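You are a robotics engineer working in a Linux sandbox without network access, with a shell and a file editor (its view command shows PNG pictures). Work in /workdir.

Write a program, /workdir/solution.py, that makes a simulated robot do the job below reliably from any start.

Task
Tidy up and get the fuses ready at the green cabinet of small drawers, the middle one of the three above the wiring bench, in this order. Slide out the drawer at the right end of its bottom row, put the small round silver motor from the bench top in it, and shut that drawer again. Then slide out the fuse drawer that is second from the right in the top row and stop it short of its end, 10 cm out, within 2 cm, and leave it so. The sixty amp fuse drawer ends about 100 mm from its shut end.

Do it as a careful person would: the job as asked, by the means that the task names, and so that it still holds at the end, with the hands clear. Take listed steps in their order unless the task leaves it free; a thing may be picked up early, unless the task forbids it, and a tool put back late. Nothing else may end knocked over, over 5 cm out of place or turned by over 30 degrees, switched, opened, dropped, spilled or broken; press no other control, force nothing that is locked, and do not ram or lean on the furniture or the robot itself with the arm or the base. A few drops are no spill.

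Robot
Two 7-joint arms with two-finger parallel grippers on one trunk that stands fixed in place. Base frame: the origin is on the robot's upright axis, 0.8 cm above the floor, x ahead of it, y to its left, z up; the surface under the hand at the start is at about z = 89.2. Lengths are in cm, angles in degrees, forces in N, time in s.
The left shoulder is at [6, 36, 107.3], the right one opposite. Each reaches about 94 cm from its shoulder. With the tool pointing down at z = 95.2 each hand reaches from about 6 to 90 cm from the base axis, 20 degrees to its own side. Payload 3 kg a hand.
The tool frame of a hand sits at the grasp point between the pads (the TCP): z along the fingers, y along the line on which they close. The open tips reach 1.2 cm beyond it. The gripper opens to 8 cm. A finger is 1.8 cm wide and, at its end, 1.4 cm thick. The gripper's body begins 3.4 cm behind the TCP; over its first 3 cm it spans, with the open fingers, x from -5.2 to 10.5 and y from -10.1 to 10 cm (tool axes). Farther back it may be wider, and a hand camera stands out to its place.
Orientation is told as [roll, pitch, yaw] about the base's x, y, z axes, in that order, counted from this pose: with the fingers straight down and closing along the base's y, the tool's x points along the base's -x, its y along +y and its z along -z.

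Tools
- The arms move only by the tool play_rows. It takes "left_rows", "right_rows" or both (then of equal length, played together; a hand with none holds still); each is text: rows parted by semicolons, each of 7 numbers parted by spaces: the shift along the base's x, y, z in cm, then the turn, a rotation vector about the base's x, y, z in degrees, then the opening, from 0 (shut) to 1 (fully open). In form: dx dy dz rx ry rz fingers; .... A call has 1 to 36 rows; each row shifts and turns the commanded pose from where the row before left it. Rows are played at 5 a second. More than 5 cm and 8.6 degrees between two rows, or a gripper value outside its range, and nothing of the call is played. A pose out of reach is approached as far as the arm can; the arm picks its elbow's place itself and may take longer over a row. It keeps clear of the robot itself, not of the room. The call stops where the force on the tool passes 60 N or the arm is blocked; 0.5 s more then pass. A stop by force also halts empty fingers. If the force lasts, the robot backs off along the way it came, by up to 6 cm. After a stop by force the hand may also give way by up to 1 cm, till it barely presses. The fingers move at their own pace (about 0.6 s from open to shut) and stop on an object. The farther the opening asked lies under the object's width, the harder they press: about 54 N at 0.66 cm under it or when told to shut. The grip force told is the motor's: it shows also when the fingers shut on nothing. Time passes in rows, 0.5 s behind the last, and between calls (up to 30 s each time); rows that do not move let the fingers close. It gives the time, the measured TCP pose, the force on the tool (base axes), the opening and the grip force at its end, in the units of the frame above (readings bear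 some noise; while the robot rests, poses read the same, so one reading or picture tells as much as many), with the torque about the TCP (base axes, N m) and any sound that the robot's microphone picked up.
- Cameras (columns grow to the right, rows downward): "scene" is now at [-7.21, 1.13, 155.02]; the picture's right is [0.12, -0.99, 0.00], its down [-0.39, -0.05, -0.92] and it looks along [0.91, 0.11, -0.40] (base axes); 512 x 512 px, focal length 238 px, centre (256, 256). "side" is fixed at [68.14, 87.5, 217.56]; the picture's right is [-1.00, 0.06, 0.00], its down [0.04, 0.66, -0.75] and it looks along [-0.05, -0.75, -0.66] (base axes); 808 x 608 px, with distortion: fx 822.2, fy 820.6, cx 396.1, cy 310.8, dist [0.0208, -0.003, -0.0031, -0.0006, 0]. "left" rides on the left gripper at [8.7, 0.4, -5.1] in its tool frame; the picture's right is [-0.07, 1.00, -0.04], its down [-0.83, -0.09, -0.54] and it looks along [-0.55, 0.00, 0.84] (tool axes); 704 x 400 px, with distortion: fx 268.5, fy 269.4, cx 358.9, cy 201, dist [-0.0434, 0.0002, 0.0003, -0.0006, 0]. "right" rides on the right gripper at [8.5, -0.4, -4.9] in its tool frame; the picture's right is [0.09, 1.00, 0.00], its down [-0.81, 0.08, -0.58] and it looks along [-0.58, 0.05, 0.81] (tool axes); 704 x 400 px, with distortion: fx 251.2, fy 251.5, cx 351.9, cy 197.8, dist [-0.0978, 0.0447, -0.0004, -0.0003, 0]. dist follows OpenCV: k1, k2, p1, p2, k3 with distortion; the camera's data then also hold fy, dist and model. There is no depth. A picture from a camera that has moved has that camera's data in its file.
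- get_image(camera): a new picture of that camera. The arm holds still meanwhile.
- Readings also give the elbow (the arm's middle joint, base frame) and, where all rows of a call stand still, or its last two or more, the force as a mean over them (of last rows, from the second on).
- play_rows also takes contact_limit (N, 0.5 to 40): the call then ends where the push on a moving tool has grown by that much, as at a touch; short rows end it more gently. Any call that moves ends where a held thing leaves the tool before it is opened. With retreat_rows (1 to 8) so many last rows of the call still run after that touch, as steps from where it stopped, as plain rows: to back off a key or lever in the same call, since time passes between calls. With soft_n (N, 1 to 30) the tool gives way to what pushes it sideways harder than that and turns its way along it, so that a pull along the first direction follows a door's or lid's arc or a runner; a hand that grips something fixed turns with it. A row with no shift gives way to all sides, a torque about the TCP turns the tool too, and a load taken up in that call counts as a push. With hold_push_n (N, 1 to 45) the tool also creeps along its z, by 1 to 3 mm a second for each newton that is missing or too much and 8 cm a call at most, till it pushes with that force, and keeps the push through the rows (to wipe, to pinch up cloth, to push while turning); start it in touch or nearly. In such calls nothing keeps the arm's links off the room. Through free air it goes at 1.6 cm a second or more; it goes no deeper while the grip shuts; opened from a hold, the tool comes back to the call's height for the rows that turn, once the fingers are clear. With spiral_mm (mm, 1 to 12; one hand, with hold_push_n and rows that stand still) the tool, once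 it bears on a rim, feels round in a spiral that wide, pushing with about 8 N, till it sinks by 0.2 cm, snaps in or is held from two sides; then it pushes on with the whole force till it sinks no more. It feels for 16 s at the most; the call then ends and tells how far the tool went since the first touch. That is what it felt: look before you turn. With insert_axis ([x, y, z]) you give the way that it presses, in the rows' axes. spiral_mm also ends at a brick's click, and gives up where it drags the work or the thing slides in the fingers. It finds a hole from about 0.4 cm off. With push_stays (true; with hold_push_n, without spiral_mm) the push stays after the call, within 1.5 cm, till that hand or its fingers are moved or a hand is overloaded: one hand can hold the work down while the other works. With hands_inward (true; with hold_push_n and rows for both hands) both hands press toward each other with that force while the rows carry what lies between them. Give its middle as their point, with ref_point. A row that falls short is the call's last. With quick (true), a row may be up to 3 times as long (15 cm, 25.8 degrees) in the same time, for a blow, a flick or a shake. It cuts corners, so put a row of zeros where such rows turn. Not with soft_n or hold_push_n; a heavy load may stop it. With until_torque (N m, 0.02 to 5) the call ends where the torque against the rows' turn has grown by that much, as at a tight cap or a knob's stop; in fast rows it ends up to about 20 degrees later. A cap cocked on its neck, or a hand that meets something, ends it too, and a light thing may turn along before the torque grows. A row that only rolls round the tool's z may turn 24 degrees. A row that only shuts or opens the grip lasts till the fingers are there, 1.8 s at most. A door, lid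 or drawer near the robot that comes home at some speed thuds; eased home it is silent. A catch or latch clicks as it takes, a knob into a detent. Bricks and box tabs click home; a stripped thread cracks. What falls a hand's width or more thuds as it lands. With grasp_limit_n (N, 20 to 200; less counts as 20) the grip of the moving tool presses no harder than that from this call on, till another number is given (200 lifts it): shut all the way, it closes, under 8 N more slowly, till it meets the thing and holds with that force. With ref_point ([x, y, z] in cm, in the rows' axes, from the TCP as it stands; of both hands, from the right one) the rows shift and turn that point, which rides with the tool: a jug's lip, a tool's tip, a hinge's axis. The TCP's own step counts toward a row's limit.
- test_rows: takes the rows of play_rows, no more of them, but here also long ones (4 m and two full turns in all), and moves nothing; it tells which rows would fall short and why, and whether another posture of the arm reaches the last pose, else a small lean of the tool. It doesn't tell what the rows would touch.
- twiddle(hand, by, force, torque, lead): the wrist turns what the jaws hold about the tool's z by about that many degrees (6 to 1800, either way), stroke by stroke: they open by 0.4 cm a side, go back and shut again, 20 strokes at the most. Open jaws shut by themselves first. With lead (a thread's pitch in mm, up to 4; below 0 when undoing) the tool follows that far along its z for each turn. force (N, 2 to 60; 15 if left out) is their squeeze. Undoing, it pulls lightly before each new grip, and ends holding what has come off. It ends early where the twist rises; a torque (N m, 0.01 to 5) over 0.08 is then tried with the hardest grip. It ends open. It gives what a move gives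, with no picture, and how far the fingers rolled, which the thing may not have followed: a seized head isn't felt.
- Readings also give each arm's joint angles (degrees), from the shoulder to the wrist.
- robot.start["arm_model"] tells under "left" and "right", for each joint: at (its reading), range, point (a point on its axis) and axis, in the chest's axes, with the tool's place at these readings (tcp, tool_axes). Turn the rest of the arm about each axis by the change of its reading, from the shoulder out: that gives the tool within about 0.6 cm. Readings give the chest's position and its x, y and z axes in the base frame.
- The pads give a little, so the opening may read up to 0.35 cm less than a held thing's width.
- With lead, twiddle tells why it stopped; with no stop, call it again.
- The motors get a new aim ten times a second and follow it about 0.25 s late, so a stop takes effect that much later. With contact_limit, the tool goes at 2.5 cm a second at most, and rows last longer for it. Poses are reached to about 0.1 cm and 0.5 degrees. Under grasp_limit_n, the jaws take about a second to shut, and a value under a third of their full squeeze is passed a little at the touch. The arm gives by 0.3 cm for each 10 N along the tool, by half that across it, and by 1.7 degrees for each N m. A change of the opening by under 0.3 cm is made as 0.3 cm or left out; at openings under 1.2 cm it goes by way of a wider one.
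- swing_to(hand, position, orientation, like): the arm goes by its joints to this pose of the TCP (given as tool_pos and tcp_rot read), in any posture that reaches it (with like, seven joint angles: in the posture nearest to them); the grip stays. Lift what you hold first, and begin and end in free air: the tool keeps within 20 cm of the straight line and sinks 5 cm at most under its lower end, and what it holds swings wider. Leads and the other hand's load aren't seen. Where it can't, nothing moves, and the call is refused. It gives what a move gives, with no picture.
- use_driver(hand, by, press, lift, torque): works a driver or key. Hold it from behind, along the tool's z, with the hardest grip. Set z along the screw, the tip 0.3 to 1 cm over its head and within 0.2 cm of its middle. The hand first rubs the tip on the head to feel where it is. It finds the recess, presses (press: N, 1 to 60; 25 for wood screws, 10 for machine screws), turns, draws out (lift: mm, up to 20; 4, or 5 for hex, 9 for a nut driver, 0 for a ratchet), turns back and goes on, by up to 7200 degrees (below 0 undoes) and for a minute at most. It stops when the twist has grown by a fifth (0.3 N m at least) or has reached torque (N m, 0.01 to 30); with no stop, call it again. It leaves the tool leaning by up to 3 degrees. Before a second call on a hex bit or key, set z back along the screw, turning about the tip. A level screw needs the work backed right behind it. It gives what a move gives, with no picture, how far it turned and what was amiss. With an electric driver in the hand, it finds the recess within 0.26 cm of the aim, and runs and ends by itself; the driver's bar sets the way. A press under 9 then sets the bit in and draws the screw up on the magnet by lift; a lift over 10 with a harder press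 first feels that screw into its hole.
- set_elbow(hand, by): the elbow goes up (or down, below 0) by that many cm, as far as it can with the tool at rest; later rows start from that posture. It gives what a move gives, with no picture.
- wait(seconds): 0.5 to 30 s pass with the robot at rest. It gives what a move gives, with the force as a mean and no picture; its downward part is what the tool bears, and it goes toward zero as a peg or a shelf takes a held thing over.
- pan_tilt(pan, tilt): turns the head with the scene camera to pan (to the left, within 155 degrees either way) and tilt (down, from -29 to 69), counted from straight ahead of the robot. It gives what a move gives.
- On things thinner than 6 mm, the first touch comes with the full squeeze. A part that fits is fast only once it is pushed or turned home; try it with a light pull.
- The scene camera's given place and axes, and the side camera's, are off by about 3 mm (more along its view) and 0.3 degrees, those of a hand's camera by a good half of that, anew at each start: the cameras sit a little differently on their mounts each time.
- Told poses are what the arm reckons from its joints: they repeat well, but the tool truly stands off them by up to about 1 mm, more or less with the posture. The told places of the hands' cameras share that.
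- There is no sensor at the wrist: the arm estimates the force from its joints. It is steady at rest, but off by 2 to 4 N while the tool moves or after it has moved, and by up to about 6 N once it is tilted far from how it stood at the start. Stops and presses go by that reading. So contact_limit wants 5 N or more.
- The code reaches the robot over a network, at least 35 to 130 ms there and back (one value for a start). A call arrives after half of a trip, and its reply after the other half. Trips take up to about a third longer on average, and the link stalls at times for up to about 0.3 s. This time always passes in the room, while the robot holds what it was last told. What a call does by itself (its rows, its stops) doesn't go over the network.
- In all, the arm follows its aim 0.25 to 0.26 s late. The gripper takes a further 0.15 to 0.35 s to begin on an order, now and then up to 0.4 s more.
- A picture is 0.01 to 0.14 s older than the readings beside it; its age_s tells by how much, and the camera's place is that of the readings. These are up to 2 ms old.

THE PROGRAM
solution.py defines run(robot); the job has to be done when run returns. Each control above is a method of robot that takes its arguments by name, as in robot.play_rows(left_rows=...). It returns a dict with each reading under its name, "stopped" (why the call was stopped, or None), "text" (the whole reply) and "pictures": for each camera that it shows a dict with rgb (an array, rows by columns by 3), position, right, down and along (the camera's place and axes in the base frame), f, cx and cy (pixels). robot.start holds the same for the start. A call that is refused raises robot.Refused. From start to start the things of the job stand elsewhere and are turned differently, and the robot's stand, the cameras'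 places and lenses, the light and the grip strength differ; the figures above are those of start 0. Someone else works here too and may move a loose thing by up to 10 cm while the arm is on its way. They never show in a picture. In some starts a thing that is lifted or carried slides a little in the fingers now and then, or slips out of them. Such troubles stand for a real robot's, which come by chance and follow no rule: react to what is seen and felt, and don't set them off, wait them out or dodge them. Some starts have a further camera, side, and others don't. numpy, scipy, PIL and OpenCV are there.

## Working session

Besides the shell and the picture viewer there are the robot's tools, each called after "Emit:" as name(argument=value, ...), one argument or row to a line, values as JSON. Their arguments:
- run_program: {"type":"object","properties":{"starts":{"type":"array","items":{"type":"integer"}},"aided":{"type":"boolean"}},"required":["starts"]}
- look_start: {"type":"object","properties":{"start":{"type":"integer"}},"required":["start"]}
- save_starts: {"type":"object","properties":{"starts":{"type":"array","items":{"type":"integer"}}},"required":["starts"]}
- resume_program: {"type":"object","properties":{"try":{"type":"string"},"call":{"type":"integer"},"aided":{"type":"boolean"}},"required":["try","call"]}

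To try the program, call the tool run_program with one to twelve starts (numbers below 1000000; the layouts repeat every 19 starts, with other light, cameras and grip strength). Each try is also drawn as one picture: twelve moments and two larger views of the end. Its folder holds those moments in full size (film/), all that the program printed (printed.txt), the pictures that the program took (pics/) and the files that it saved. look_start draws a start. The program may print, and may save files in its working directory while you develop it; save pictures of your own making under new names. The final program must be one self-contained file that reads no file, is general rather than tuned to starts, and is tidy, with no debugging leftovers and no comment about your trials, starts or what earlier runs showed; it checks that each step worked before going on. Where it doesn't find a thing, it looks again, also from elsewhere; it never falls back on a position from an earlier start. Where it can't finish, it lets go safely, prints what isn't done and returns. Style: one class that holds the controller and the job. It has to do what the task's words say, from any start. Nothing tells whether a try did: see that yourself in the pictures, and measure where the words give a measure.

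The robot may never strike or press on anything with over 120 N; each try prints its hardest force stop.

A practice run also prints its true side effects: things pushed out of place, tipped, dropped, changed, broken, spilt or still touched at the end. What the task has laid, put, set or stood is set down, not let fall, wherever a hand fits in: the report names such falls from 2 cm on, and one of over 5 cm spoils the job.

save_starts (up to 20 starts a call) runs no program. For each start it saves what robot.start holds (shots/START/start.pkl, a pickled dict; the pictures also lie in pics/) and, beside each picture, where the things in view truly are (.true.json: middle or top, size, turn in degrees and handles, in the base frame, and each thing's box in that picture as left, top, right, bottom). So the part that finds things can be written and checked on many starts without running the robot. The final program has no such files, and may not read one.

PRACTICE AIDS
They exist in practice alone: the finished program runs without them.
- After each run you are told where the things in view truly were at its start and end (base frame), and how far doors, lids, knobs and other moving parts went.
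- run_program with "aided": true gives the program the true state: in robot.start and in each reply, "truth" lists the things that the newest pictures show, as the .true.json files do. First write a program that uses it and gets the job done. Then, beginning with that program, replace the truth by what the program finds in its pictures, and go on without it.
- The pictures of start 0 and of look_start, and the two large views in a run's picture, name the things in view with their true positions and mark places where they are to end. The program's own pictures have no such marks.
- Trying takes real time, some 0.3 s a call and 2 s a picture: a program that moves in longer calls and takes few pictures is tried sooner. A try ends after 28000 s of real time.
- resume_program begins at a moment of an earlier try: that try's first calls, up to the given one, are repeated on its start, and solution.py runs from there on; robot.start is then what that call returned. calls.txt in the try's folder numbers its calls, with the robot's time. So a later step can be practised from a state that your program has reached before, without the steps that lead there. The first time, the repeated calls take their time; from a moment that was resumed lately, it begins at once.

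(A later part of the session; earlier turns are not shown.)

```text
truly, at the start (base frame, cm): small motor drawer middle [84.8, -7.1, 130.1], slid to 2.53 (shut 0.0, open 13.3); small motor middle [60.6, -3.4, 91.3], turned -78.0 degrees; sixty amp fuse drawer middle [87.3, 2.5, 148.7], slid to 0.0 (shut 0.0, open 13.3); iron end cap drawer middle [87.5, -38.0, 130.1], slid to 0.0 (shut 0.0, open 13.3); copper lug drawer middle [87.2, 31.0, 130.1], slid to 0.0 (shut 0.0, open 13.3); plastic coupling drawer middle [87.5, -38.0, 136.3], slid to 0.0 (shut 0.0, open 13.3); terminal strip drawer middle [87.2, 31.0, 136.3], slid to 0.0 (shut 0.0, open 13.3); tap washer drawer middle [87.5, -47.5, 130.1], slid to 0.0 (shut 0.0, open 13.3); brass tee drawer middle [87.5, -38.0, 142.5], slid to 0.0 (shut 0.0, open 13.3); red wire nut drawer middle [87.2, 31.0, 142.5], slid to 0.0 (shut 0.0, open 13.3); plastic end cap drawer middle [87.5, -47.5, 136.3], slid to 0.0 (shut 0.0, open 13.3); red wire nut middle [87.7, 29.6, 142.1], turned 68.0 degrees; heat sink drawer middle [87.3, 21.5, 130.1], slid to 0.0 (shut 0.0, open 13.3); cable gland drawer middle [87.3, 21.5, 136.3], slid to 0.0 (shut 0.0, open 13.3); brass coupling drawer middle [87.5, -47.5, 142.5], slid to 0.0 (shut 0.0, open 13.3); copper elbow drawer middle [87.5, -38.0, 148.7], slid to 0.0 (shut 0.0, open 13.3)
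truly, at the end (base frame, cm): small motor drawer middle [87.4, -7.1, 130.1], slid to -0.0 (shut 0.0, open 13.3); small motor middle [84.8, -7.1, 130.1], turned -78.0 degrees; sixty amp fuse drawer middle [77.3, 2.4, 148.7], slid to 10.06 (shut 0.0, open 13.3); coil winder reset button middle [39.6, -19.2, 105.4], slid to -0.0 (shut 0.0, open 0.4); carburetor jet middle [47.6, -43.2, 91.6], turned -90.0 degrees; water jug middle [31.5, -53.5, 97.1], turned -150.0 degrees; coil winder crank middle [42.9, -19.2, 101.6], turned to 0.0 degrees (shut 0.0, open 360.0); yellow wire nut drawer middle [87.4, -7.1, 148.7], slid to 0.0 (shut 0.0, open 13.3); relay drawer middle [87.4, -7.1, 142.5], slid to 0.0 (shut 0.0, open 13.3); capacitor drawer middle [87.3, 2.5, 142.5], slid to 0.0 (shut 0.0, open 13.3); relay middle [88.6, -7.3, 142.1], turned 57.0 degrees; dial knob drawer middle [87.4, -7.1, 136.3], slid to 0.0 (shut 0.0, open 13.3); ferrite ring drawer middle [87.3, 2.5, 136.3], slid to 0.0 (shut 0.0, open 13.3); ultrasonic bath start button middle [65.5, -51.6, 93.6], slid to -0.0 (shut 0.0, open 0.4); forty amp fuse drawer middle [87.3, 12.0, 148.7], slid to 0.0 (shut 0.0, open 13.3); grey wire nut drawer middle [87.3, 12.0, 142.5], slid to 0.0 (shut 0.0, open 13.3)
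truly, parts that move: small motor drawer slides from 0 (shut) to 133 (open) mm: 25.3 at the start, -0 to 132.6 on the way, -0 at the end; sixty amp fuse drawer slides from 0 (shut) to 133 (open) mm: 0 at the start, 0 to 100.6 on the way, 100.6 at the end; iron end cap drawer slides from 0 (shut) to 133 (open) mm: 0 at the start, 0 to 0 on the way, 0 at the end; copper lug drawer slides from 0 (shut) to 133 (open) mm: 0 at the start, 0 to 0 on the way, 0 at the end; plastic coupling drawer slides from 0 (shut) to 133 (open) mm: 0 at the start, 0 to 0 on the way, 0 at the end; terminal strip drawer slides from 0 (shut) to 133 (open) mm: 0 at the start, 0 to 0 on the way, 0 at the end; tap washer drawer slides from 0 (shut) to 133 (open) mm: 0 at the start, 0 to 0 on the way, 0 at the end; brass tee drawer slides from 0 (shut) to 133 (open) mm: 0 at the start, 0 to 0 on the way, 0 at the end

start 6: the program ran to its end; ended at 128 s after 89 calls; force stops 0; side effects: none; picture: runs/005_start6/film.png
truly, at the start (base frame, cm): small motor drawer middle [81.0, 2.3, 129.4], slid to 2.51 (shut 0.0, open 13.3); small motor middle [62.4, 7.9, 90.5], turned -103.0 degrees; sixty amp fuse drawer middle [84.0, 11.7, 148.0], slid to 0.0 (shut 0.0, open 13.3); tap washer drawer middle [81.4, -38.2, 129.4], slid to 0.0 (shut 0.0, open 13.3); plastic end cap drawer middle [81.4, -38.2, 135.6], slid to 0.0 (shut 0.0, open 13.3); iron end cap drawer middle [81.9, -28.7, 129.4], slid to 0.0 (shut 0.0, open 13.3); plastic coupling drawer middle [81.9, -28.7, 135.6], slid to 0.0 (shut 0.0, open 13.3); thread tape drawer middle [80.9, -47.7, 129.4], slid to 0.0 (shut 0.0, open 13.3); brass coupling drawer middle [81.4, -38.2, 141.8], slid to 0.0 (shut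 0.0, open 13.3); brass tee drawer middle [81.9, -28.7, 141.8], slid to 0.0 (shut 0.0, open 13.3); heat sink drawer middle [85.0, 30.7, 129.4], slid to 0.0 (shut 0.0, open 13.3); copper lug drawer middle [85.5, 40.2, 129.4], slid to 0.0 (shut 0.0, open 13.3); cable gland drawer middle [85.0, 30.7, 135.6], slid to 0.0 (shut 0.0, open 13.3); terminal strip drawer middle [85.5, 40.2, 135.6], slid to 0.0 (shut 0.0, open 13.3); copper tee drawer middle [81.4, -38.2, 148.0], slid to 0.0 (shut 0.0, open 13.3); blue wire nut drawer middle [85.0, 30.7, 141.8], slid to 0.0 (shut 0.0, open 13.3)
truly, at the end (base frame, cm): small motor drawer middle [83.5, 2.2, 129.4], slid to -0.0 (shut 0.0, open 13.3); small motor middle [80.8, 2.5, 129.3], turned -103.0 degrees; small motor drawer compartment top [84.8, 2.1, 127.8], turned -93.0 degrees; sixty amp fuse drawer middle [74.0, 12.2, 148.0], slid to 10.03 (shut 0.0, open 13.3); water jug middle [30.5, -41.3, 96.5], turned -153.0 degrees; ultrasonic bath start button middle [59.2, -41.1, 93.0], slid to -0.0 (shut 0.0, open 0.4); carburetor jet middle [47.1, -31.9, 91.0], turned -93.0 degrees; yellow wire nut drawer middle [83.5, 2.2, 148.0], slid to 0.0 (shut 0.0, open 13.3); wire spool middle [83.1, 3.4, 155.6], turned -13.0 degrees; capacitor drawer middle [84.0, 11.7, 141.8], slid to 0.0 (shut 0.0, open 13.3); relay drawer middle [83.5, 2.2, 141.8], slid to 0.0 (shut 0.0, open 13.3); relay middle [84.8, 1.9, 141.5], turned 54.0 degrees; ferrite ring drawer middle [84.0, 11.7, 135.6], slid to 0.0 (shut 0.0, open 13.3); dial knob drawer middle [83.5, 2.2, 135.6], slid to 0.0 (shut 0.0, open 13.3); forty amp fuse drawer middle [84.5, 21.2, 148.0], slid to 0.0 (shut 0.0, open 13.3); red charger clamp middle [40.4, -61.6, 90.7],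 turned -93.0 degrees
truly, parts that move: small motor drawer slides from 0 (shut) to 133 (open) mm: 25.1 at the start, -0 to 132.6 on the way, -0 at the end; sixty amp fuse drawer slides from 0 (shut) to 133 (open) mm: 0 at the start, 0 to 100.3 on the way, 100.3 at the end; tap washer drawer slides from 0 (shut) to 133 (open) mm: 0 at the start, 0 to 0 on the way, 0 at the end; plastic end cap drawer slides from 0 (shut) to 133 (open) mm: 0 at the start, 0 to 0 on the way, 0 at the end; iron end cap drawer slides from 0 (shut) to 133 (open) mm: 0 at the start, 0 to 0 on the way, 0 at the end; plastic coupling drawer slides from 0 (shut) to 133 (open) mm: 0 at the start, 0 to 0 on the way, 0 at the end; thread tape drawer slides from 0 (shut) to 133 (open) mm: 0 at the start, 0 to 0 on the way, 0 at the end; brass coupling drawer slides from 0 (shut) to 133 (open) mm: 0 at the start, 0 to 0 on the way, 0 at the end

start 8: the program ran to its end; ended at 134 s after 92 calls; force stops 0; side effects: none; picture: runs/005_start8/film.png
truly, at the start (base frame, cm): small motor drawer middle [86.8, -0.1, 129.5], slid to 2.52 (shut 0.0, open 13.3); small motor middle [62.7, 2.1, 90.5], turned -86.0 degrees; small motor drawer compartment top [88.0, 0.0, 127.8], turned -83.0 degrees; sixty amp fuse drawer middle [88.2, 9.6, 148.1], slid to 0.0 (shut 0.0, open 13.3); copper lug drawer middle [84.9, 38.0, 129.5], slid to 0.0 (shut 0.0, open 13.3); terminal strip drawer middle [84.9, 38.0, 135.7], slid to 0.0 (shut 0.0, open 13.3); heat sink drawer middle [86.0, 28.5, 129.5], slid to 0.0 (shut 0.0, open 13.3); red wire nut drawer middle [84.9, 38.0, 141.9], slid to 0.0 (shut 0.0, open 13.3); cable gland drawer middle [86.0, 28.5, 135.7], slid to 0.0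 (shut 0.0, open 13.3); blue wire nut drawer middle [86.0, 28.5, 141.9], slid to 0.0 (shut 0.0, open 13.3); twenty amp fuse drawer middle [84.9, 38.0, 148.1], slid to 0.0 (shut 0.0, open 13.3); toggle switch drawer middle [87.1, 19.1, 129.5], slid to 0.0 (shut 0.0, open 13.3); thirty amp fuse drawer middle [86.0, 28.5, 148.1], slid to 0.0 (shut 0.0, open 13.3); grommet drawer middle [87.1, 19.1, 135.7], slid to 0.0 (shut 0.0, open 13.3); iron end cap drawer middle [92.9, -30.5, 129.5], slid to 0.0 (shut 0.0, open 13.3); grey wire nut drawer middle [87.1, 19.1, 141.9], slid to 0.0 (shut 0.0, open 13.3)
truly, at the end (base frame, cm): small motor drawer middle [89.3, 0.2, 129.5], slid to -0.0 (shut 0.0, open 13.3); sixty amp fuse drawer middle [78.3, 8.5, 148.1], slid to 10.0 (shut 0.0, open 13.3); water jug middle [38.9, -52.2, 96.6], turned -143.0 degrees; coil winder reset button middle [43.2, -17.3, 104.8], slid to -0.0 (shut 0.0, open 0.4); relay middle [86.0, 2.0, 141.5], turned 151.0 degrees; carburetor jet middle [53.7, -40.2, 91.0], turned -83.0 degrees; coil winder crank middle [46.4, -16.9, 101.0], turned to 0.0 degrees (shut 0.0, open 360.0); yellow wire nut drawer middle [89.3, 0.2, 148.1], slid to 0.0 (shut 0.0, open 13.3); capacitor middle [86.8, 12.5, 142.0], turned 104.0 degrees; relay drawer middle [89.3, 0.2, 141.9], slid to 0.0 (shut 0.0, open 13.3); capacitor drawer middle [88.2, 9.6, 141.9], slid to 0.0 (shut 0.0, open 13.3); relay middle [90.5, 0.1, 141.5], turned 63.0 degrees; dial knob drawer middle [89.3, 0.2, 135.7], slid to 0.0 (shut 0.0, open 13.3); ferrite ring drawer middle [88.2, 9.6, 135.7], slid to 0.0 (shut 0.0, open 13.3); wire spool middle [90.6, 0.6, 157.2], turned 47.0 degrees; pilot lamp middle [85.8, 7.6, 129.6], turned -117.0 degrees
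truly, parts that move: small motor drawer slides from 0 (shut) to 133 (open) mm: 25.2 at the start, -0 to 132.6 on the way, -0 at the end; sixty amp fuse drawer slides from 0 (shut) to 133 (open) mm: 0 at the start, 0 to 100 on the way, 100 at the end; copper lug drawer slides from 0 (shut) to 133 (open) mm: 0 at the start, 0 to 0 on the way, 0 at the end; terminal strip drawer slides from 0 (shut) to 133 (open) mm: 0 at the start, 0 to 0 on the way, 0 at the end; heat sink drawer slides from 0 (shut) to 133 (open) mm: 0 at the start, 0 to 0 on the way, 0 at the end; red wire nut drawer slides from 0 (shut) to 133 (open) mm: 0 at the start, 0 to 0 on the way, 0 at the end; cable gland drawer slides from 0 (shut) to 133 (open) mm: 0 at the start, 0 to 0 on the way, 0 at the end; blue wire nut drawer slides from 0 (shut) to 133 (open) mm: 0 at the start, 0 to 0 on the way, 0 at the end

start 9: the program ran to its end; ended at 121 s after 89 calls; force stops 0; side effects: none; picture: runs/005_start9/film.png
truly, at the start (base frame, cm): small motor drawer middle [88.8, 4.7, 130.9], slid to 0.0 (shut 0.0, open 13.3); small motor middle [63.8, 11.9, 92.0], turned -84.0 degrees; sixty amp fuse drawer middle [89.8, 14.2, 149.5], slid to 0.0 (shut 0.0, open 13.3); tap washer drawer middle [84.7, -35.5, 130.9], slid to 0.0 (shut 0.0, open 13.3); thread tape drawer middle [83.8, -45.0, 130.9], slid to -0.0 (shut 0.0, open 13.3); plastic end cap drawer middle [84.7, -35.5, 137.1], slid to 0.0 (shut 0.0, open 13.3); iron elbow drawer middle [83.8, -45.0, 137.1], slid to 0.0 (shut 0.0, open 13.3); iron end cap drawer middle [85.7, -26.1, 130.9], slid to 0.0 (shut 0.0, open 13.3); brass coupling drawer middle [84.7, -35.5, 143.3], slid to 0.0 (shut 0.0, open 13.3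); brass end cap drawer middle [83.8, -45.0, 143.3], slid to 0.0 (shut 0.0, open 13.3); plastic coupling drawer middle [85.7, -26.1, 137.1], slid to 0.0 (shut 0.0, open 13.3); flare nut drawer middle [82.8, -54.5, 130.9], slid to 0.0 (shut 0.0, open 13.3); iron tee drawer middle [82.8, -54.5, 137.1], slid to -0.0 (shut 0.0, open 13.3); brass tee drawer middle [85.7, -26.1, 143.3], slid to 0.0 (shut 0.0, open 13.3); terminal strip middle [88.8, 42.8, 136.1], turned -106.0 degrees; copper tee drawer middle [84.7, -35.5, 149.5], slid to 0.0 (shut 0.0, open 13.3)
truly, at the end (base frame, cm): small motor drawer middle [88.8, 4.7, 130.9], slid to -0.0 (shut 0.0, open 13.3); small motor middle [61.0, 8.0, 92.0], turned -77.0 degrees; small motor drawer compartment top [90.0, 4.6, 129.2], turned -96.0 degrees; sixty amp fuse drawer middle [79.9, 15.2, 149.5], slid to 9.95 (shut 0.0, open 13.3); water jug middle [28.6, -35.6, 97.9], turned -156.0 degrees; ultrasonic bath start button middle [62.4, -37.3, 94.4], slid to -0.0 (shut 0.0, open 0.4); red charger clamp middle [42.6, -56.9, 92.1], turned -96.0 degrees; carburetor jet middle [45.7, -27.1, 92.4], turned -96.0 degrees; yellow wire nut drawer middle [88.8, 4.7, 149.5], slid to 0.0 (shut 0.0, open 13.3); relay drawer middle [88.8, 4.7, 143.3], slid to 0.0 (shut 0.0, open 13.3); capacitor drawer middle [89.8, 14.2, 143.3], slid to 0.0 (shut 0.0, open 13.3); red charger clamp lead middle [55.6, -55.8, 90.8]; relay middle [90.0, 4.4, 142.9], turned 51.0 degrees; dial knob drawer middle [88.8, 4.7, 137.1], slid to 0.0 (shut 0.0, open 13.3); ferrite ring drawer middle [89.8, 14.2, 137.1], slid to 0.0 (shut 0.0, open 13.3); forty amp fuse drawer middle [90.7, 23.6, 149.5], slid to 0.0 (shut 0.0, open 13.3)
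truly, parts that move: small motor drawer slides from 0 (shut) to 133 (open) mm: 0 at the start, 0 to 132.6 on the way, -0 at the end; sixty amp fuse drawer slides from 0 (shut) to 133 (open) mm: 0 at the start, 0 to 99.5 on the way, 99.5 at the end; tap washer drawer slides from 0 (shut) to 133 (open) mm: 0 at the start, 0 to 0 on the way, 0 at the end; thread tape drawer slides from 0 (shut) to 133 (open) mm: -0 at the start, -0 to -0 on the way, -0 at the end; plastic end cap drawer slides from 0 (shut) to 133 (open) mm: 0 at the start, 0 to 0 on the way, 0 at the end; iron elbow drawer slides from 0 (shut) to 133 (open) mm: 0 at the start, 0 to 0 on the way, 0 at the end; iron end cap drawer slides from 0 (shut) to 133 (open) mm: 0 at the start, 0 to 0 on the way, 0 at the end; brass coupling drawer slides from 0 (shut) to 133 (open) mm: 0 at the start, 0 to 0 on the way, 0 at the end

start 10: the program ran to its end; ended at 141 s after 94 calls; force stops 0; side effects: none; picture: runs/005_start10/film.png
truly, at the start (base frame, cm): small motor drawer middle [85.5, -6.1, 130.5], slid to 2.54 (shut 0.0, open 13.3); small motor middle [63.6, -0.5, 91.7], turned -82.0 degrees; sixty amp fuse drawer middle [88.7, 3.2, 149.1], slid to 0.0 (shut 0.0, open 13.3); iron end cap drawer middle [86.1, -37.1, 130.5], slid to 0.0 (shut 0.0, open 13.3); plastic coupling drawer middle [86.1, -37.1, 136.7], slid to 0.0 (shut 0.0, open 13.3); tap washer drawer middle [85.5, -46.6, 130.5], slid to 0.0 (shut 0.0, open 13.3); plastic end cap drawer middle [85.5, -46.6, 136.7], slid to 0.0 (shut 0.0, open 13.3); brass tee drawer middle [86.1, -37.1, 142.9], slid to 0.0 (shut 0.0, open 13.3); brass coupling drawer middle [85.5, -46.6, 142.9], slid to 0.0 (shut 0.0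, open 13.3); copper lug drawer middle [90.4, 31.7, 130.5], slid to 0.0 (shut 0.0, open 13.3); terminal strip drawer middle [90.4, 31.7, 136.7], slid to 0.0 (shut 0.0, open 13.3); thread tape drawer middle [85.0, -56.2, 130.5], slid to 0.0 (shut 0.0, open 13.3); copper elbow drawer middle [86.1, -37.1, 149.1], slid to 0.0 (shut 0.0, open 13.3); copper lug middle [91.5, 32.8, 129.4], turned 91.0 degrees; iron elbow drawer middle [85.0, -56.2, 136.7], slid to 0.0 (shut 0.0, open 13.3); terminal strip middle [91.8, 31.7, 135.8], turned 75.0 degrees
truly, at the end (base frame, cm): small motor drawer middle [88.1, -6.3, 130.5], slid to -0.0 (shut 0.0, open 13.3); small motor middle [85.5, -6.1, 130.5], turned -83.0 degrees; sixty amp fuse drawer middle [78.7, 3.8, 149.1], slid to 10.01 (shut 0.0, open 13.3); water jug middle [29.4, -48.9, 97.6], turned -154.0 degrees; carburetor jet middle [46.1, -39.7, 92.1], turned -94.0 degrees; coil winder reset button middle [39.6, -15.3, 105.9], slid to -0.0 (shut 0.0, open 0.4); yellow wire nut drawer middle [88.1, -6.3, 149.1], slid to 0.0 (shut 0.0, open 13.3); ultrasonic bath start button middle [63.3, -49.3, 94.1], slid to -0.0 (shut 0.0, open 0.4); coil winder crank middle [42.9, -15.5, 102.1], turned to 0.0 degrees (shut 0.0, open 360.0); relay drawer middle [88.1, -6.3, 142.9], slid to 0.0 (shut 0.0, open 13.3); capacitor drawer middle [88.7, 3.2, 142.9], slid to 0.0 (shut 0.0, open 13.3); wire spool middle [88.7, -5.0, 156.6], turned -25.0 degrees; relay middle [89.3, -6.6, 142.6], turned 53.0 degrees; dial knob drawer middle [88.1, -6.3, 136.7], slid to 0.0 (shut 0.0, open 13.3); ferrite ring drawer middle [88.7, 3.2, 136.7], slid to 0.0 (shut 0.0, open 13.3); forty amp fuse drawer middle [89.2, 12.7, 149.1], slid to 0.0 (shut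 0.0, open 13.3)
truly, parts that move: small motor drawer slides from 0 (shut) to 133 (open) mm: 25.4 at the start, -0 to 132.6 on the way, -0 at the end; sixty amp fuse drawer slides from 0 (shut) to 133 (open) mm: 0 at the start, 0 to 100.1 on the way, 100.1 at the end; iron end cap drawer slides from 0 (shut) to 133 (open) mm: 0 at the start, 0 to 0 on the way, 0 at the end; plastic coupling drawer slides from 0 (shut) to 133 (open) mm: 0 at the start, 0 to 0 on the way, 0 at the end; tap washer drawer slides from 0 (shut) to 133 (open) mm: 0 at the start, 0 to 0 on the way, 0 at the end; plastic end cap drawer slides from 0 (shut) to 133 (open) mm: 0 at the start, 0 to 0 on the way, 0 at the end; brass tee drawer slides from 0 (shut) to 133 (open) mm: 0 at the start, 0 to 0 on the way, 0 at the end; brass coupling drawer slides from 0 (shut) to 133 (open) mm: 0 at the start, 0 to 0 on the way, 0 at the end

start 11: the program ran to its end; ended at 139 s after 92 calls; force stops 0; side effects: winder crank was changed; picture: runs/005_start11/film.png
truly, at the start (base frame, cm): small motor drawer middle [86.8, -1.8, 131.2], slid to 2.52 (shut 0.0, open 13.3); small motor middle [62.4, 2.7, 92.2], turned -85.0 degrees; sixty amp fuse drawer middle [89.2, 7.8, 149.8], slid to 0.0 (shut 0.0, open 13.3); copper lug drawer middle [88.6, 36.4, 131.2], slid to 0.0 (shut 0.0, open 13.3); terminal strip drawer middle [88.6, 36.4, 137.4], slid to 0.0 (shut 0.0, open 13.3); heat sink drawer middle [88.8, 26.8, 131.2], slid to 0.0 (shut 0.0, open 13.3); iron end cap drawer middle [90.0, -32.6, 131.2], slid to 0.0 (shut 0.0, open 13.3); cable gland drawer middle [88.8, 26.8, 137.4], slid to 0.0 (shut 0.0, open 13.3); plastic coupling drawer middle [90.0,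 -32.6, 137.4], slid to 0.0 (shut 0.0, open 13.3); red wire nut drawer middle [88.6, 36.4, 143.6], slid to 0.0 (shut 0.0, open 13.3); plastic end cap drawer middle [90.2, -42.2, 137.4], slid to 0.0 (shut 0.0, open 13.3); blue wire nut drawer middle [88.8, 26.8, 143.6], slid to 0.0 (shut 0.0, open 13.3); brass tee drawer middle [90.0, -32.6, 143.6], slid to -0.0 (shut 0.0, open 13.3); copper elbow middle [87.6, -32.9, 149.1], turned 154.0 degrees; twenty amp fuse drawer middle [88.6, 36.4, 149.8], slid to 0.0 (shut 0.0, open 13.3); toggle switch drawer middle [89.0, 17.3, 131.2], slid to 0.0 (shut 0.0, open 13.3)
truly, at the end (base frame, cm): small motor drawer middle [89.3, -1.7, 131.2], slid to -0.0 (shut 0.0, open 13.3); small motor drawer compartment top [90.6, -1.7, 129.6], turned -89.0 degrees; sixty amp fuse drawer middle [79.1, 7.6, 149.8], slid to 10.05 (shut 0.0, open 13.3); water jug middle [34.1, -49.0, 98.3], turned -149.0 degrees; carburetor jet middle [50.0, -38.5, 92.8], turned -89.0 degrees; wire spool middle [88.5, 0.7, 157.1], turned -31.0 degrees; yellow wire nut drawer middle [89.3, -1.7, 149.8], slid to 0.0 (shut 0.0, open 13.3); relay drawer middle [89.3, -1.7, 143.6], slid to 0.0 (shut 0.0, open 13.3); coil winder crank middle [45.1, -14.8, 102.7], turned to 16.9 degrees (shut 0.0, open 360.0); capacitor drawer middle [89.2, 7.8, 143.6], slid to 0.0 (shut 0.0, open 13.3); relay middle [90.6, -1.9, 143.3], turned 58.0 degrees; dial knob drawer middle [89.3, -1.7, 137.4], slid to 0.0 (shut 0.0, open 13.3); ferrite ring drawer middle [89.2, 7.8, 137.4], slid to 0.0 (shut 0.0, open 13.3); ultrasonic bath start button middle [68.2, -46.6, 94.8], slid to -0.0 (shut 0.0, open 0.4); dial knob middle [89.7, 0.8, 136.7], turned 37.0 degrees; forty amp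 fuse drawer middle [89.0, 17.3, 149.8], slid to 0.0 (shut 0.0, open 13.3)
truly, parts that move: small motor drawer slides from 0 (shut) to 133 (open) mm: 25.2 at the start, -0 to 132.6 on the way, -0 at the end; sixty amp fuse drawer slides from 0 (shut) to 133 (open) mm: 0 at the start, 0 to 100.5 on the way, 100.5 at the end; copper lug drawer slides from 0 (shut) to 133 (open) mm: 0 at the start, 0 to 0 on the way, 0 at the end; terminal strip drawer slides from 0 (shut) to 133 (open) mm: 0 at the start, 0 to 0 on the way, 0 at the end; heat sink drawer slides from 0 (shut) to 133 (open) mm: 0 at the start, 0 to 0 on the way, 0 at the end; iron end cap drawer slides from 0 (shut) to 133 (open) mm: 0 at the start, 0 to 0 on the way, 0 at the end; cable gland drawer slides from 0 (shut) to 133 (open) mm: 0 at the start, 0 to 0 on the way, 0 at the end; plastic coupling drawer slides from 0 (shut) to 133 (open) mm: 0 at the start, 0 to 0 on the way, 0 at the end

start 12: the program ran to its end; ended at 127 s after 89 calls; force stops 0; side effects: none; picture: runs/005_start12/film.png
truly, at the start (base frame, cm): small motor drawer middle [79.2, 2.3, 130.4], slid to 2.57 (shut 0.0, open 13.3); small motor middle [55.8, 4.6, 91.4], turned -88.0 degrees; sixty amp fuse drawer middle [81.4, 11.9, 149.0], slid to 0.0 (shut 0.0, open 13.3); copper lug drawer middle [80.4, 40.4, 130.4], slid to 0.0 (shut 0.0, open 13.3); heat sink drawer middle [80.7, 30.9, 130.4], slid to 0.0 (shut 0.0, open 13.3); terminal strip drawer middle [80.4, 40.4, 136.6], slid to 0.0 (shut 0.0, open 13.3); cable gland drawer middle [80.7, 30.9, 136.6], slid to 0.0 (shut 0.0, open 13.3); tap washer drawer middle [83.3, -38.0, 130.4], slid to 0.0 (shut 0.0, open 13.3); red wire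 nut drawer middle [80.4, 40.4, 142.8], slid to 0.0 (shut 0.0, open 13.3); iron end cap drawer middle [82.9, -28.5, 130.4], slid to 0.0 (shut 0.0, open 13.3); plastic end cap drawer middle [83.3, -38.0, 136.6], slid to 0.0 (shut 0.0, open 13.3); blue wire nut drawer middle [80.7, 30.9, 142.8], slid to 0.0 (shut 0.0, open 13.3); plastic coupling drawer middle [82.9, -28.5, 136.6], slid to -0.0 (shut 0.0, open 13.3); toggle switch drawer middle [81.1, 21.4, 130.4], slid to 0.0 (shut 0.0, open 13.3); grommet drawer middle [81.1, 21.4, 136.6], slid to 0.0 (shut 0.0, open 13.3); thread tape drawer middle [83.7, -47.5, 130.4], slid to 0.0 (shut 0.0, open 13.3)
truly, at the end (base frame, cm): small motor drawer middle [81.8, 2.4, 130.4], slid to -0.0 (shut 0.0, open 13.3); small motor drawer compartment top [83.0, 2.4, 128.8], turned -88.0 degrees; sixty amp fuse drawer middle [71.5, 11.5, 149.0], slid to 9.98 (shut 0.0, open 13.3); sixty amp fuse middle [72.6, 10.3, 147.8], turned 93.0 degrees; water jug middle [28.6, -45.8, 97.5], turned -148.0 degrees; carburetor jet middle [44.4, -35.0, 92.0], turned -88.0 degrees; relay middle [78.1, 0.8, 142.5], turned 96.0 degrees; ultrasonic bath start button middle [61.4, -42.9, 94.0], slid to -0.0 (shut 0.0, open 0.4); yellow wire nut middle [80.4, 1.2, 148.6], turned 10.0 degrees; yellow wire nut drawer middle [81.8, 2.4, 149.0], slid to 0.0 (shut 0.0, open 13.3); relay drawer middle [81.8, 2.4, 142.8], slid to 0.0 (shut 0.0, open 13.3); capacitor drawer middle [81.4, 11.9, 142.8], slid to 0.0 (shut 0.0, open 13.3); relay middle [83.0, 2.2, 142.5], turned 59.0 degrees; dial knob drawer middle [81.8, 2.4, 136.6], slid to 0.0 (shut 0.0, open 13.3); ferrite ring drawer middle [81.4, 11.9, 136.6], slid to 0.0 (shut 0.0, open 13.3); forty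 amp fuse drawer middle [81.1, 21.4, 149.0], slid to 0.0 (shut 0.0, open 13.3)
truly, parts that move: small motor drawer slides from 0 (shut) to 133 (open) mm: 25.7 at the start, -0 to 132.6 on the way, -0 at the end; sixty amp fuse drawer slides from 0 (shut) to 133 (open) mm: 0 at the start, 0 to 99.9 on the way, 99.8 at the end; copper lug drawer slides from 0 (shut) to 133 (open) mm: 0 at the start, 0 to 0 on the way, 0 at the end; heat sink drawer slides from 0 (shut) to 133 (open) mm: 0 at the start, 0 to 0 on the way, 0 at the end; terminal strip drawer slides from 0 (shut) to 133 (open) mm: 0 at the start, 0 to 0 on the way, 0 at the end; cable gland drawer slides from 0 (shut) to 133 (open) mm: 0 at the start, 0 to 0 on the way, 0 at the end; tap washer drawer slides from 0 (shut) to 133 (open) mm: 0 at the start, 0 to 0 on the way, 0 at the end; red wire nut drawer slides from 0 (shut) to 133 (open) mm: 0 at the start, 0 to 0 on the way, 0 at the end

start 13: the program ran to its end; ended at 138 s after 92 calls; force stops 0; side effects: none; picture: runs/005_start13/film.png
truly, at the start (base frame, cm): small motor drawer middle [86.9, -4.5, 130.7], slid to 2.56 (shut 0.0, open 13.3); small motor middle [64.4, 1.5, 91.9], turned -102.0 degrees; small motor drawer compartment top [88.1, -4.6, 129.1], turned -96.0 degrees; sixty amp fuse drawer middle [90.4, 4.7, 149.3], slid to 0.0 (shut 0.0, open 13.3); iron end cap drawer middle [86.5, -35.5, 130.7], slid to 0.0 (shut 0.0, open 13.3); tap washer drawer middle [85.6, -45.0, 130.7], slid to 0.0 (shut 0.0, open 13.3); plastic coupling drawer middle [86.5, -35.5, 136.9], slid to 0.0 (shut 0.0, open 13.3); plastic end cap drawer middle [85.6, -45.0, 136.9], slid to 0.0 (shut 0.0, open 13.3);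 brass tee drawer middle [86.5, -35.5, 143.1], slid to 0.0 (shut 0.0, open 13.3); brass coupling drawer middle [85.6, -45.0, 143.1], slid to 0.0 (shut 0.0, open 13.3); thread tape drawer middle [84.6, -54.5, 130.7], slid to 0.0 (shut 0.0, open 13.3); iron elbow drawer middle [84.6, -54.5, 136.9], slid to 0.0 (shut 0.0, open 13.3); copper elbow drawer middle [86.5, -35.5, 149.3], slid to 0.0 (shut 0.0, open 13.3); copper tee drawer middle [85.6, -45.0, 149.3], slid to -0.0 (shut 0.0, open 13.3); brass end cap drawer middle [84.6, -54.5, 143.1], slid to 0.0 (shut 0.0, open 13.3); copper lug drawer middle [93.1, 33.1, 130.7], slid to 0.0 (shut 0.0, open 13.3)
truly, at the end (base frame, cm): small motor drawer middle [89.5, -4.8, 130.7], slid to -0.0 (shut 0.0, open 13.3); sixty amp fuse drawer middle [80.5, 5.7, 149.3], slid to 9.94 (shut 0.0, open 13.3); sixty amp fuse middle [82.4, 4.9, 148.1], turned 110.0 degrees; water jug middle [30.5, -45.5, 97.8], turned -156.0 degrees; carburetor jet middle [47.6, -36.8, 92.3], turned -96.0 degrees; relay middle [85.9, -1.9, 142.8], turned 83.0 degrees; capacitor middle [88.0, 6.1, 143.3], turned 109.0 degrees; ultrasonic bath start button middle [63.2, -46.9, 94.3], slid to -0.0 (shut 0.0, open 0.4); yellow wire nut drawer middle [89.5, -4.8, 149.3], slid to 0.0 (shut 0.0, open 13.3); relay drawer middle [89.5, -4.8, 143.1], slid to 0.0 (shut 0.0, open 13.3); capacitor drawer middle [90.4, 4.7, 143.1], slid to 0.0 (shut 0.0, open 13.3); coil winder reset button middle [40.7, -12.1, 106.0], slid to -0.0 (shut 0.0, open 0.4); relay middle [90.7, -5.1, 142.8], turned 51.0 degrees; dial knob drawer middle [89.5, -4.8, 136.9], slid to 0.0 (shut 0.0, open 13.3); ferrite ring drawer middle [90.4, 4.7, 136.9], slid to 0.0 (shut 0.0, open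 13.3); dial knob middle [90.0, -2.3, 136.2], turned 40.0 degrees
truly, parts that move: small motor drawer slides from 0 (shut) to 133 (open) mm: 25.6 at the start, -0 to 132.6 on the way, -0 at the end; sixty amp fuse drawer slides from 0 (shut) to 133 (open) mm: 0 at the start, 0 to 99.4 on the way, 99.4 at the end; iron end cap drawer slides from 0 (shut) to 133 (open) mm: 0 at the start, 0 to 0 on the way, 0 at the end; tap washer drawer slides from 0 (shut) to 133 (open) mm: 0 at the start, 0 to 0 on the way, 0 at the end; plastic coupling drawer slides from 0 (shut) to 133 (open) mm: 0 at the start, 0 to 0 on the way, 0 at the end; plastic end cap drawer slides from 0 (shut) to 133 (open) mm: 0 at the start, 0 to 0 on the way, 0 at the end; brass tee drawer slides from 0 (shut) to 133 (open) mm: 0 at the start, 0 to 0 on the way, 0 at the end; brass coupling drawer slides from 0 (shut) to 133 (open) mm: 0 at the start, 0 to 0 on the way, 0 at the end

start 14: the program ran to its end; ended at 146 s after 92 calls; force stops 0; side effects: none; picture: runs/005_start14/film.png
truly, at the start (base frame, cm): small motor drawer middle [86.5, -8.7, 130.1], slid to 2.57 (shut 0.0, open 13.3); small motor middle [65.4, -7.6, 91.2], turned -75.0 degrees; sixty amp fuse drawer middle [89.3, 0.7, 148.7], slid to 0.0 (shut 0.0, open 13.3); iron end cap drawer middle [88.1, -39.7, 130.1], slid to 0.0 (shut 0.0, open 13.3); plastic coupling drawer middle [88.1, -39.7, 136.3], slid to 0.0 (shut 0.0, open 13.3); brass tee drawer middle [88.1, -39.7, 142.5], slid to 0.0 (shut 0.0, open 13.3); tap washer drawer middle [87.9, -49.2, 130.1], slid to 0.0 (shut 0.0, open 13.3); copper lug drawer middle [90.1, 29.2, 130.1], slid to 0.0 (shut 0.0, open 13.3); plastic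 end cap drawer middle [87.9, -49.2, 136.3], slid to 0.0 (shut 0.0, open 13.3); terminal strip drawer middle [90.1, 29.2, 136.3], slid to 0.0 (shut 0.0, open 13.3); coil winder reset button middle [40.9, -19.4, 105.4], slid to -0.0 (shut 0.0, open 0.4); terminal strip middle [91.5, 29.3, 135.4], turned 77.0 degrees; brass coupling drawer middle [87.9, -49.2, 142.5], slid to 0.0 (shut 0.0, open 13.3); red wire nut drawer middle [90.1, 29.2, 142.5], slid to 0.0 (shut 0.0, open 13.3); coil winder crank middle [44.2, -19.5, 101.6], turned to 0.0 degrees (shut 0.0, open 360.0); copper elbow drawer middle [88.1, -39.7, 148.7], slid to 0.0 (shut 0.0, open 13.3)
truly, at the end (base frame, cm): small motor drawer middle [89.0, -8.8, 130.1], slid to -0.0 (shut 0.0, open 13.3); small motor drawer compartment top [90.3, -8.9, 128.5], turned -92.0 degrees; sixty amp fuse drawer middle [79.3, 1.0, 148.7], slid to 10.04 (shut 0.0, open 13.3); coil winder reset button middle [40.9, -19.4, 105.4], slid to -0.0 (shut 0.0, open 0.4); water jug middle [34.8, -55.9, 97.2], turned -152.0 degrees; carburetor jet middle [51.2, -46.1, 91.7], turned -92.0 degrees; coil winder crank middle [44.2, -19.5, 101.6], turned to 0.0 degrees (shut 0.0, open 360.0); yellow wire nut drawer middle [89.0, -8.8, 148.7], slid to 0.0 (shut 0.0, open 13.3); relay drawer middle [89.0, -8.8, 142.5], slid to 0.0 (shut 0.0, open 13.3); capacitor drawer middle [89.3, 0.7, 142.5], slid to 0.0 (shut 0.0, open 13.3); wire spool middle [89.7, -8.0, 156.1], turned 37.0 degrees; relay middle [90.3, -9.1, 142.2], turned 55.0 degrees; dial knob drawer middle [89.0, -8.8, 136.3], slid to 0.0 (shut 0.0, open 13.3); ferrite ring drawer middle [89.3, 0.7, 136.3], slid to 0.0 (shut 0.0, open 13.3); ultrasonic bath start button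 middle [65.7, -52.6, 93.7], slid to -0.0 (shut 0.0, open 0.4); forty amp fuse drawer middle [89.6, 10.2, 148.7], slid to 0.0 (shut 0.0, open 13.3)
truly, parts that move: small motor drawer slides from 0 (shut) to 133 (open) mm: 25.7 at the start, -0 to 132.6 on the way, -0 at the end; sixty amp fuse drawer slides from 0 (shut) to 133 (open) mm: 0 at the start, 0 to 100.4 on the way, 100.4 at the end; iron end cap drawer slides from 0 (shut) to 133 (open) mm: 0 at the start, 0 to 0 on the way, 0 at the end; plastic coupling drawer slides from 0 (shut) to 133 (open) mm: 0 at the start, 0 to 0 on the way, 0 at the end; brass tee drawer slides from 0 (shut) to 133 (open) mm: 0 at the start, 0 to 0 on the way, 0 at the end; tap washer drawer slides from 0 (shut) to 133 (open) mm: 0 at the start, 0 to 0 on the way, 0 at the end; copper lug drawer slides from 0 (shut) to 133 (open) mm: 0 at the start, 0 to 0 on the way, 0 at the end; plastic end cap drawer slides from 0 (shut) to 133 (open) mm: 0 at the start, 0 to 0 on the way, 0 at the end
```

```bash
cd /workdir
for d in runs/005_start*; do echo -n "$d "; tail -1 $d/log.txt; grep SLIP $d/log.txt; done; grep -h '^grip' runs/005_start{11,5,12,8,9}/log.txt | tr -s ' ' | cut -c1-150; grep -h -A1 -B1 SLIP runs/005*/log.txt | tr -s ' '| cut -c1-220
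```

```text
runs/005_start0 SUM in [[7.6, 0.3, 0.2], [12.5, 0.1, 0.2]] moved [0. 0. 0.] tilt 33 25 z 1.62 gap [-0.0, 0.1, 0.1] emin 124.3 slips 0
runs/005_start10 SUM in [[7.6, 0.4, 0.2], [12.5, 0.2, 0.2]] moved [-5.1 -0.1  0. ] tilt 33 25 z 1.59 gap [-0.0, -0.0, -0.0] emin 125.38 slips 0
runs/005_start11 SUM in [[7.6, 0.3, 0.1], [12.4, 0.1, 0.1]] moved [0. 0. 0.] tilt 39 29 z 1.49 gap [0.1, 0.1, 0.1] emin 119.89 slips 0
runs/005_start12 SUM in [[7.5, 0.4, 0.0], [12.4, 0.1, 0.0]] moved [0. 0. 0.] tilt 25 25 z 1.16 gap [0.0, 0.0, 0.0] emin 116.52 slips 0
runs/005_start13 SUM in [[7.6, 0.3, 0.3], [12.4, 0.1, 0.3]] moved [0. 0. 0.] tilt 39 29 z 1.79 gap [-0.0, 0.1, 0.1] emin 122.2 slips 0
runs/005_start14 SUM in [[7.6, 0.4, 0.1], [12.4, 0.1, 0.1]] moved [0. 0. 0.] tilt 31 25 z 1.48 gap [-0.1, -0.0, -0.0] emin 128.31 slips 0
runs/005_start2 SUM in [[7.6, 0.4, 0.2], [12.4, 0.1, 0.2]] moved [0. 0. 0.] tilt 30 25 z 1.59 gap [0.0, 0.0, 0.0] emin 126.2 slips 0
runs/005_start3 SUM in [[7.6, 0.4, 0.1], [12.5, 0.1, 0.1]] moved [0. 0. 0.] tilt 32 25 z 1.41 gap [-0.1, -0.0, -0.0] emin 132.8 slips 0
runs/005_start5 SUM in [[7.6, 0.4, 0.3], [12.5, 0.1, 0.3]] moved [0. 0. 0.] tilt 28 25 z 1.93 gap [-0.0, -0.0, -0.0] emin 127.91 slips 0
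runs/005_start6 SUM in [[7.6, 0.4, 0.1], [12.4, 0.1, 0.1]] moved [0. 0. 0.] tilt 25 25 z 1.36 gap [0.0, 0.0, 0.0] emin 133.58 slips 0
runs/005_start8 SUM in [[7.6, 0.4, 0.1], [12.4, 0.1, 0.1]] moved [0. 0. 0.] tilt 35 26 z 1.35 gap [0.0, 0.0, 0.0] emin 113.8 slips 0
runs/005_start9 SUM in [[7.5, 0.4, 0.2], [12.4, 0.1, 0.2]] moved [0. 0. 0.] tilt 32 25 z 1.08 gap [-38.8, -0.0, -0.0] emin 131.8 slips 0
grip right t61.7 [-18.42 4.95 -37.59] [ 1.14576284 15. 0. ] err 0.08 F [-1.1, 0.6, 0.5] w 2.59 59.4 q [-88, -53, 113, 102, 53, 49, 5] e 124 
grip right t62.4 [-18.3 3.65 -37.33] [-0. 15. 0.] err 0.02 F [1.2, 0.7, -1.0] w 2.64 32.7 q [-11, 29, 45, 115, -46, 38, 63] e 132 
grip left t62.7 [-17.45 3.26 -37.81] [ 2.29061004 15. 0. ] err 0.04 F [-0.7, 0.7, 0.0] w 2.7 38.9 q [-76, -42, 109, 123, 50, 38, 4] e 129 
grip right t58.9 [-17.69 5.08 -37.61] [ 6.91122712 15. 0. ] err 0.02 F [-0.8, -1.2, 0.2] w 2.32 33.3 q [-87, -59, 109, 102, 63, 51, -6] e 121 
grip left t60.6 [-17.17 4.54 -37.37] [-5.7678889 15. 0. ] err 0.07 F [0.0, 1.8, 0.7] w 2.55 40.9 q [57, 21, -34, 120, 14, 27, 8] e 134 
```

```bash
cd /workdir; cat > q.py <<'E'
import re,sys
for l in open(sys.argv[1]):
    m=re.match(r'(\w*) (\w)\w+ t([\d.]+) \[(.*?)\] \[(.*?)\] err (\S+).* q \[(.*?)\] e (\d+)',l)
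    if m: print(m[2],int(float(m[3])),[round(float(x)) for x in m[4].split()],[round(float(x)) for x in m[5].split()][1:],m[7].replace(',',''),'e',m[8])
E
python3 q.py runs/005_start11/log.txt | sed -n '3,7p;10p;14,30p' | tr -d ','; echo; python3 q.py runs/005_start8/log.txt | sed -n '3,6p;20,25p' | tr -d ','; echo;  python3 q.py runs/005_start9/log.txt | sed -n '3,6p;10p;20,23p' | tr -d ','
```

```text
r 6 [-33 -22 4] [45 0] 0 -44 12 134 0 45 11 e 136
r 12 [-22 2 12] [105 -180] -55 -44 63 103 -102 8 -39 e 132
r 14 [-22 18 12] [105 -180] -68 -41 88 84 -72 25 -69 e 131
r 16 [-11 4 0] [100 -180] -80 -51 84 91 -110 7 -20 e 128
r 18 [-12 -4 0] [100 -180] -76 -41 83 99 -132 13 -6 e 132
r 24 [-2 0 0] [90 -180] -118 -73 62 50 -99 -31 11 e 120
r 32 [-19 0 0] [90 -180] -70 -63 64 111 -76 -16 -46 e 124
r 34 [-19 0 8] [65 -180] -23 -11 53 102 -41 32 -122 e 139
r 35 [-12 3 8] [65 -180] -18 14 62 83 -69 47 -114 e 137
r 37 [-12 -3 8] [65 -180] -31 4 62 92 -55 35 -120 e 139
r 38 [-25 -5 6] [45 -180] -16 -23 41 108 -5 47 -150 e 139
r 45 [-26 -5 2] [20 0] -57 -33 65 93 27 80 8 e 135
r 47 [-30 -14 -8] [-12 0] -64 -22 71 97 21 101 4 e 137
r 49 [-30 16 -8] [-12 0] -111 -46 117 38 50 119 34 e 126
r 50 [-25 14 -18] [-10 0] -103 -48 113 60 48 103 23 e 126
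r 52 [-25 -6 -18] [-10 0] -84 -32 95 96 33 91 4 e 134
r 53 [-22 5 -26] [10 0] -80 -44 101 100 43 64 10 e 129
r 57 [-19 5 -32] [15 0] -84 -49 107 103 49 53 6 e 126
r 60 [-18 5 -38] [15 0] -88 -53 113 102 53 48 4 e 124
r 61 [-18 5 -38] [15 0] -88 -53 113 102 53 49 5 e 124
r 63 [-18 5 -32] [15 0] -85 -49 108 101 49 53 6 e 126
r 65 [-23 2 -24] [15 0] -71 -42 94 109 42 57 7 e 130
r 67 [-22 0 8] [30 0] -73 -35 77 76 29 78 12 e 134

r 6 [-35 -20 6] [45 0] 4 -44 8 134 2 44 5 e 136
r 12 [-22 2 12] [105 -180] -76 -76 53 114 -45 -29 -64 e 119
r 14 [-22 18 12] [105 -180] -66 -61 70 95 -52 1 -69 e 125
r 16 [-12 4 0] [100 -180] -89 -84 65 105 -34 -27 -61 e 114
r 44 [-30 -14 -8] [-12 0] -74 -30 74 98 27 102 -9 e 136
r 46 [-30 16 -8] [-12 0] -96 -44 105 57 48 115 21 e 128
r 47 [-25 14 -18] [-10 0] -94 -49 105 70 49 101 13 e 126
r 49 [-25 -6 -18] [-10 0] -86 -40 91 97 39 93 -6 e 131
r 51 [-22 5 -26] [10 0] -77 -51 96 104 53 66 -1 e 126
r 54 [-19 5 -32] [15 0] -83 -56 103 103 59 56 -4 e 123

l 6 [-34 16 4] [45 0] 3 -44 9 134 2 45 6 e 136
l 14 [-22 18 12] [105 180] 68 -40 -44 123 -150 31 -60 e 135
l 16 [-22 2 12] [105 180] 75 -26 -36 119 -136 44 -61 e 139
l 17 [-9 4 0] [100 180] 74 3 -53 105 -147 31 -27 e 139
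l 24 [0 0 0] [90 180] 57 31 -52 73 -116 3 -39 e 132
l 45 [-30 22 -8] [-12 0] 60 -12 -47 103 -7 97 8 e 139
l 48 [-30 -8 -8] [-12 0] 70 10 -37 83 11 99 27 e 137
l 49 [-25 -6 -18] [-10 0] 65 15 -37 92 13 85 20 e 136
l 51 [-25 14 -18] [-10 0] 56 0 -42 108 2 81 8 e 139
```

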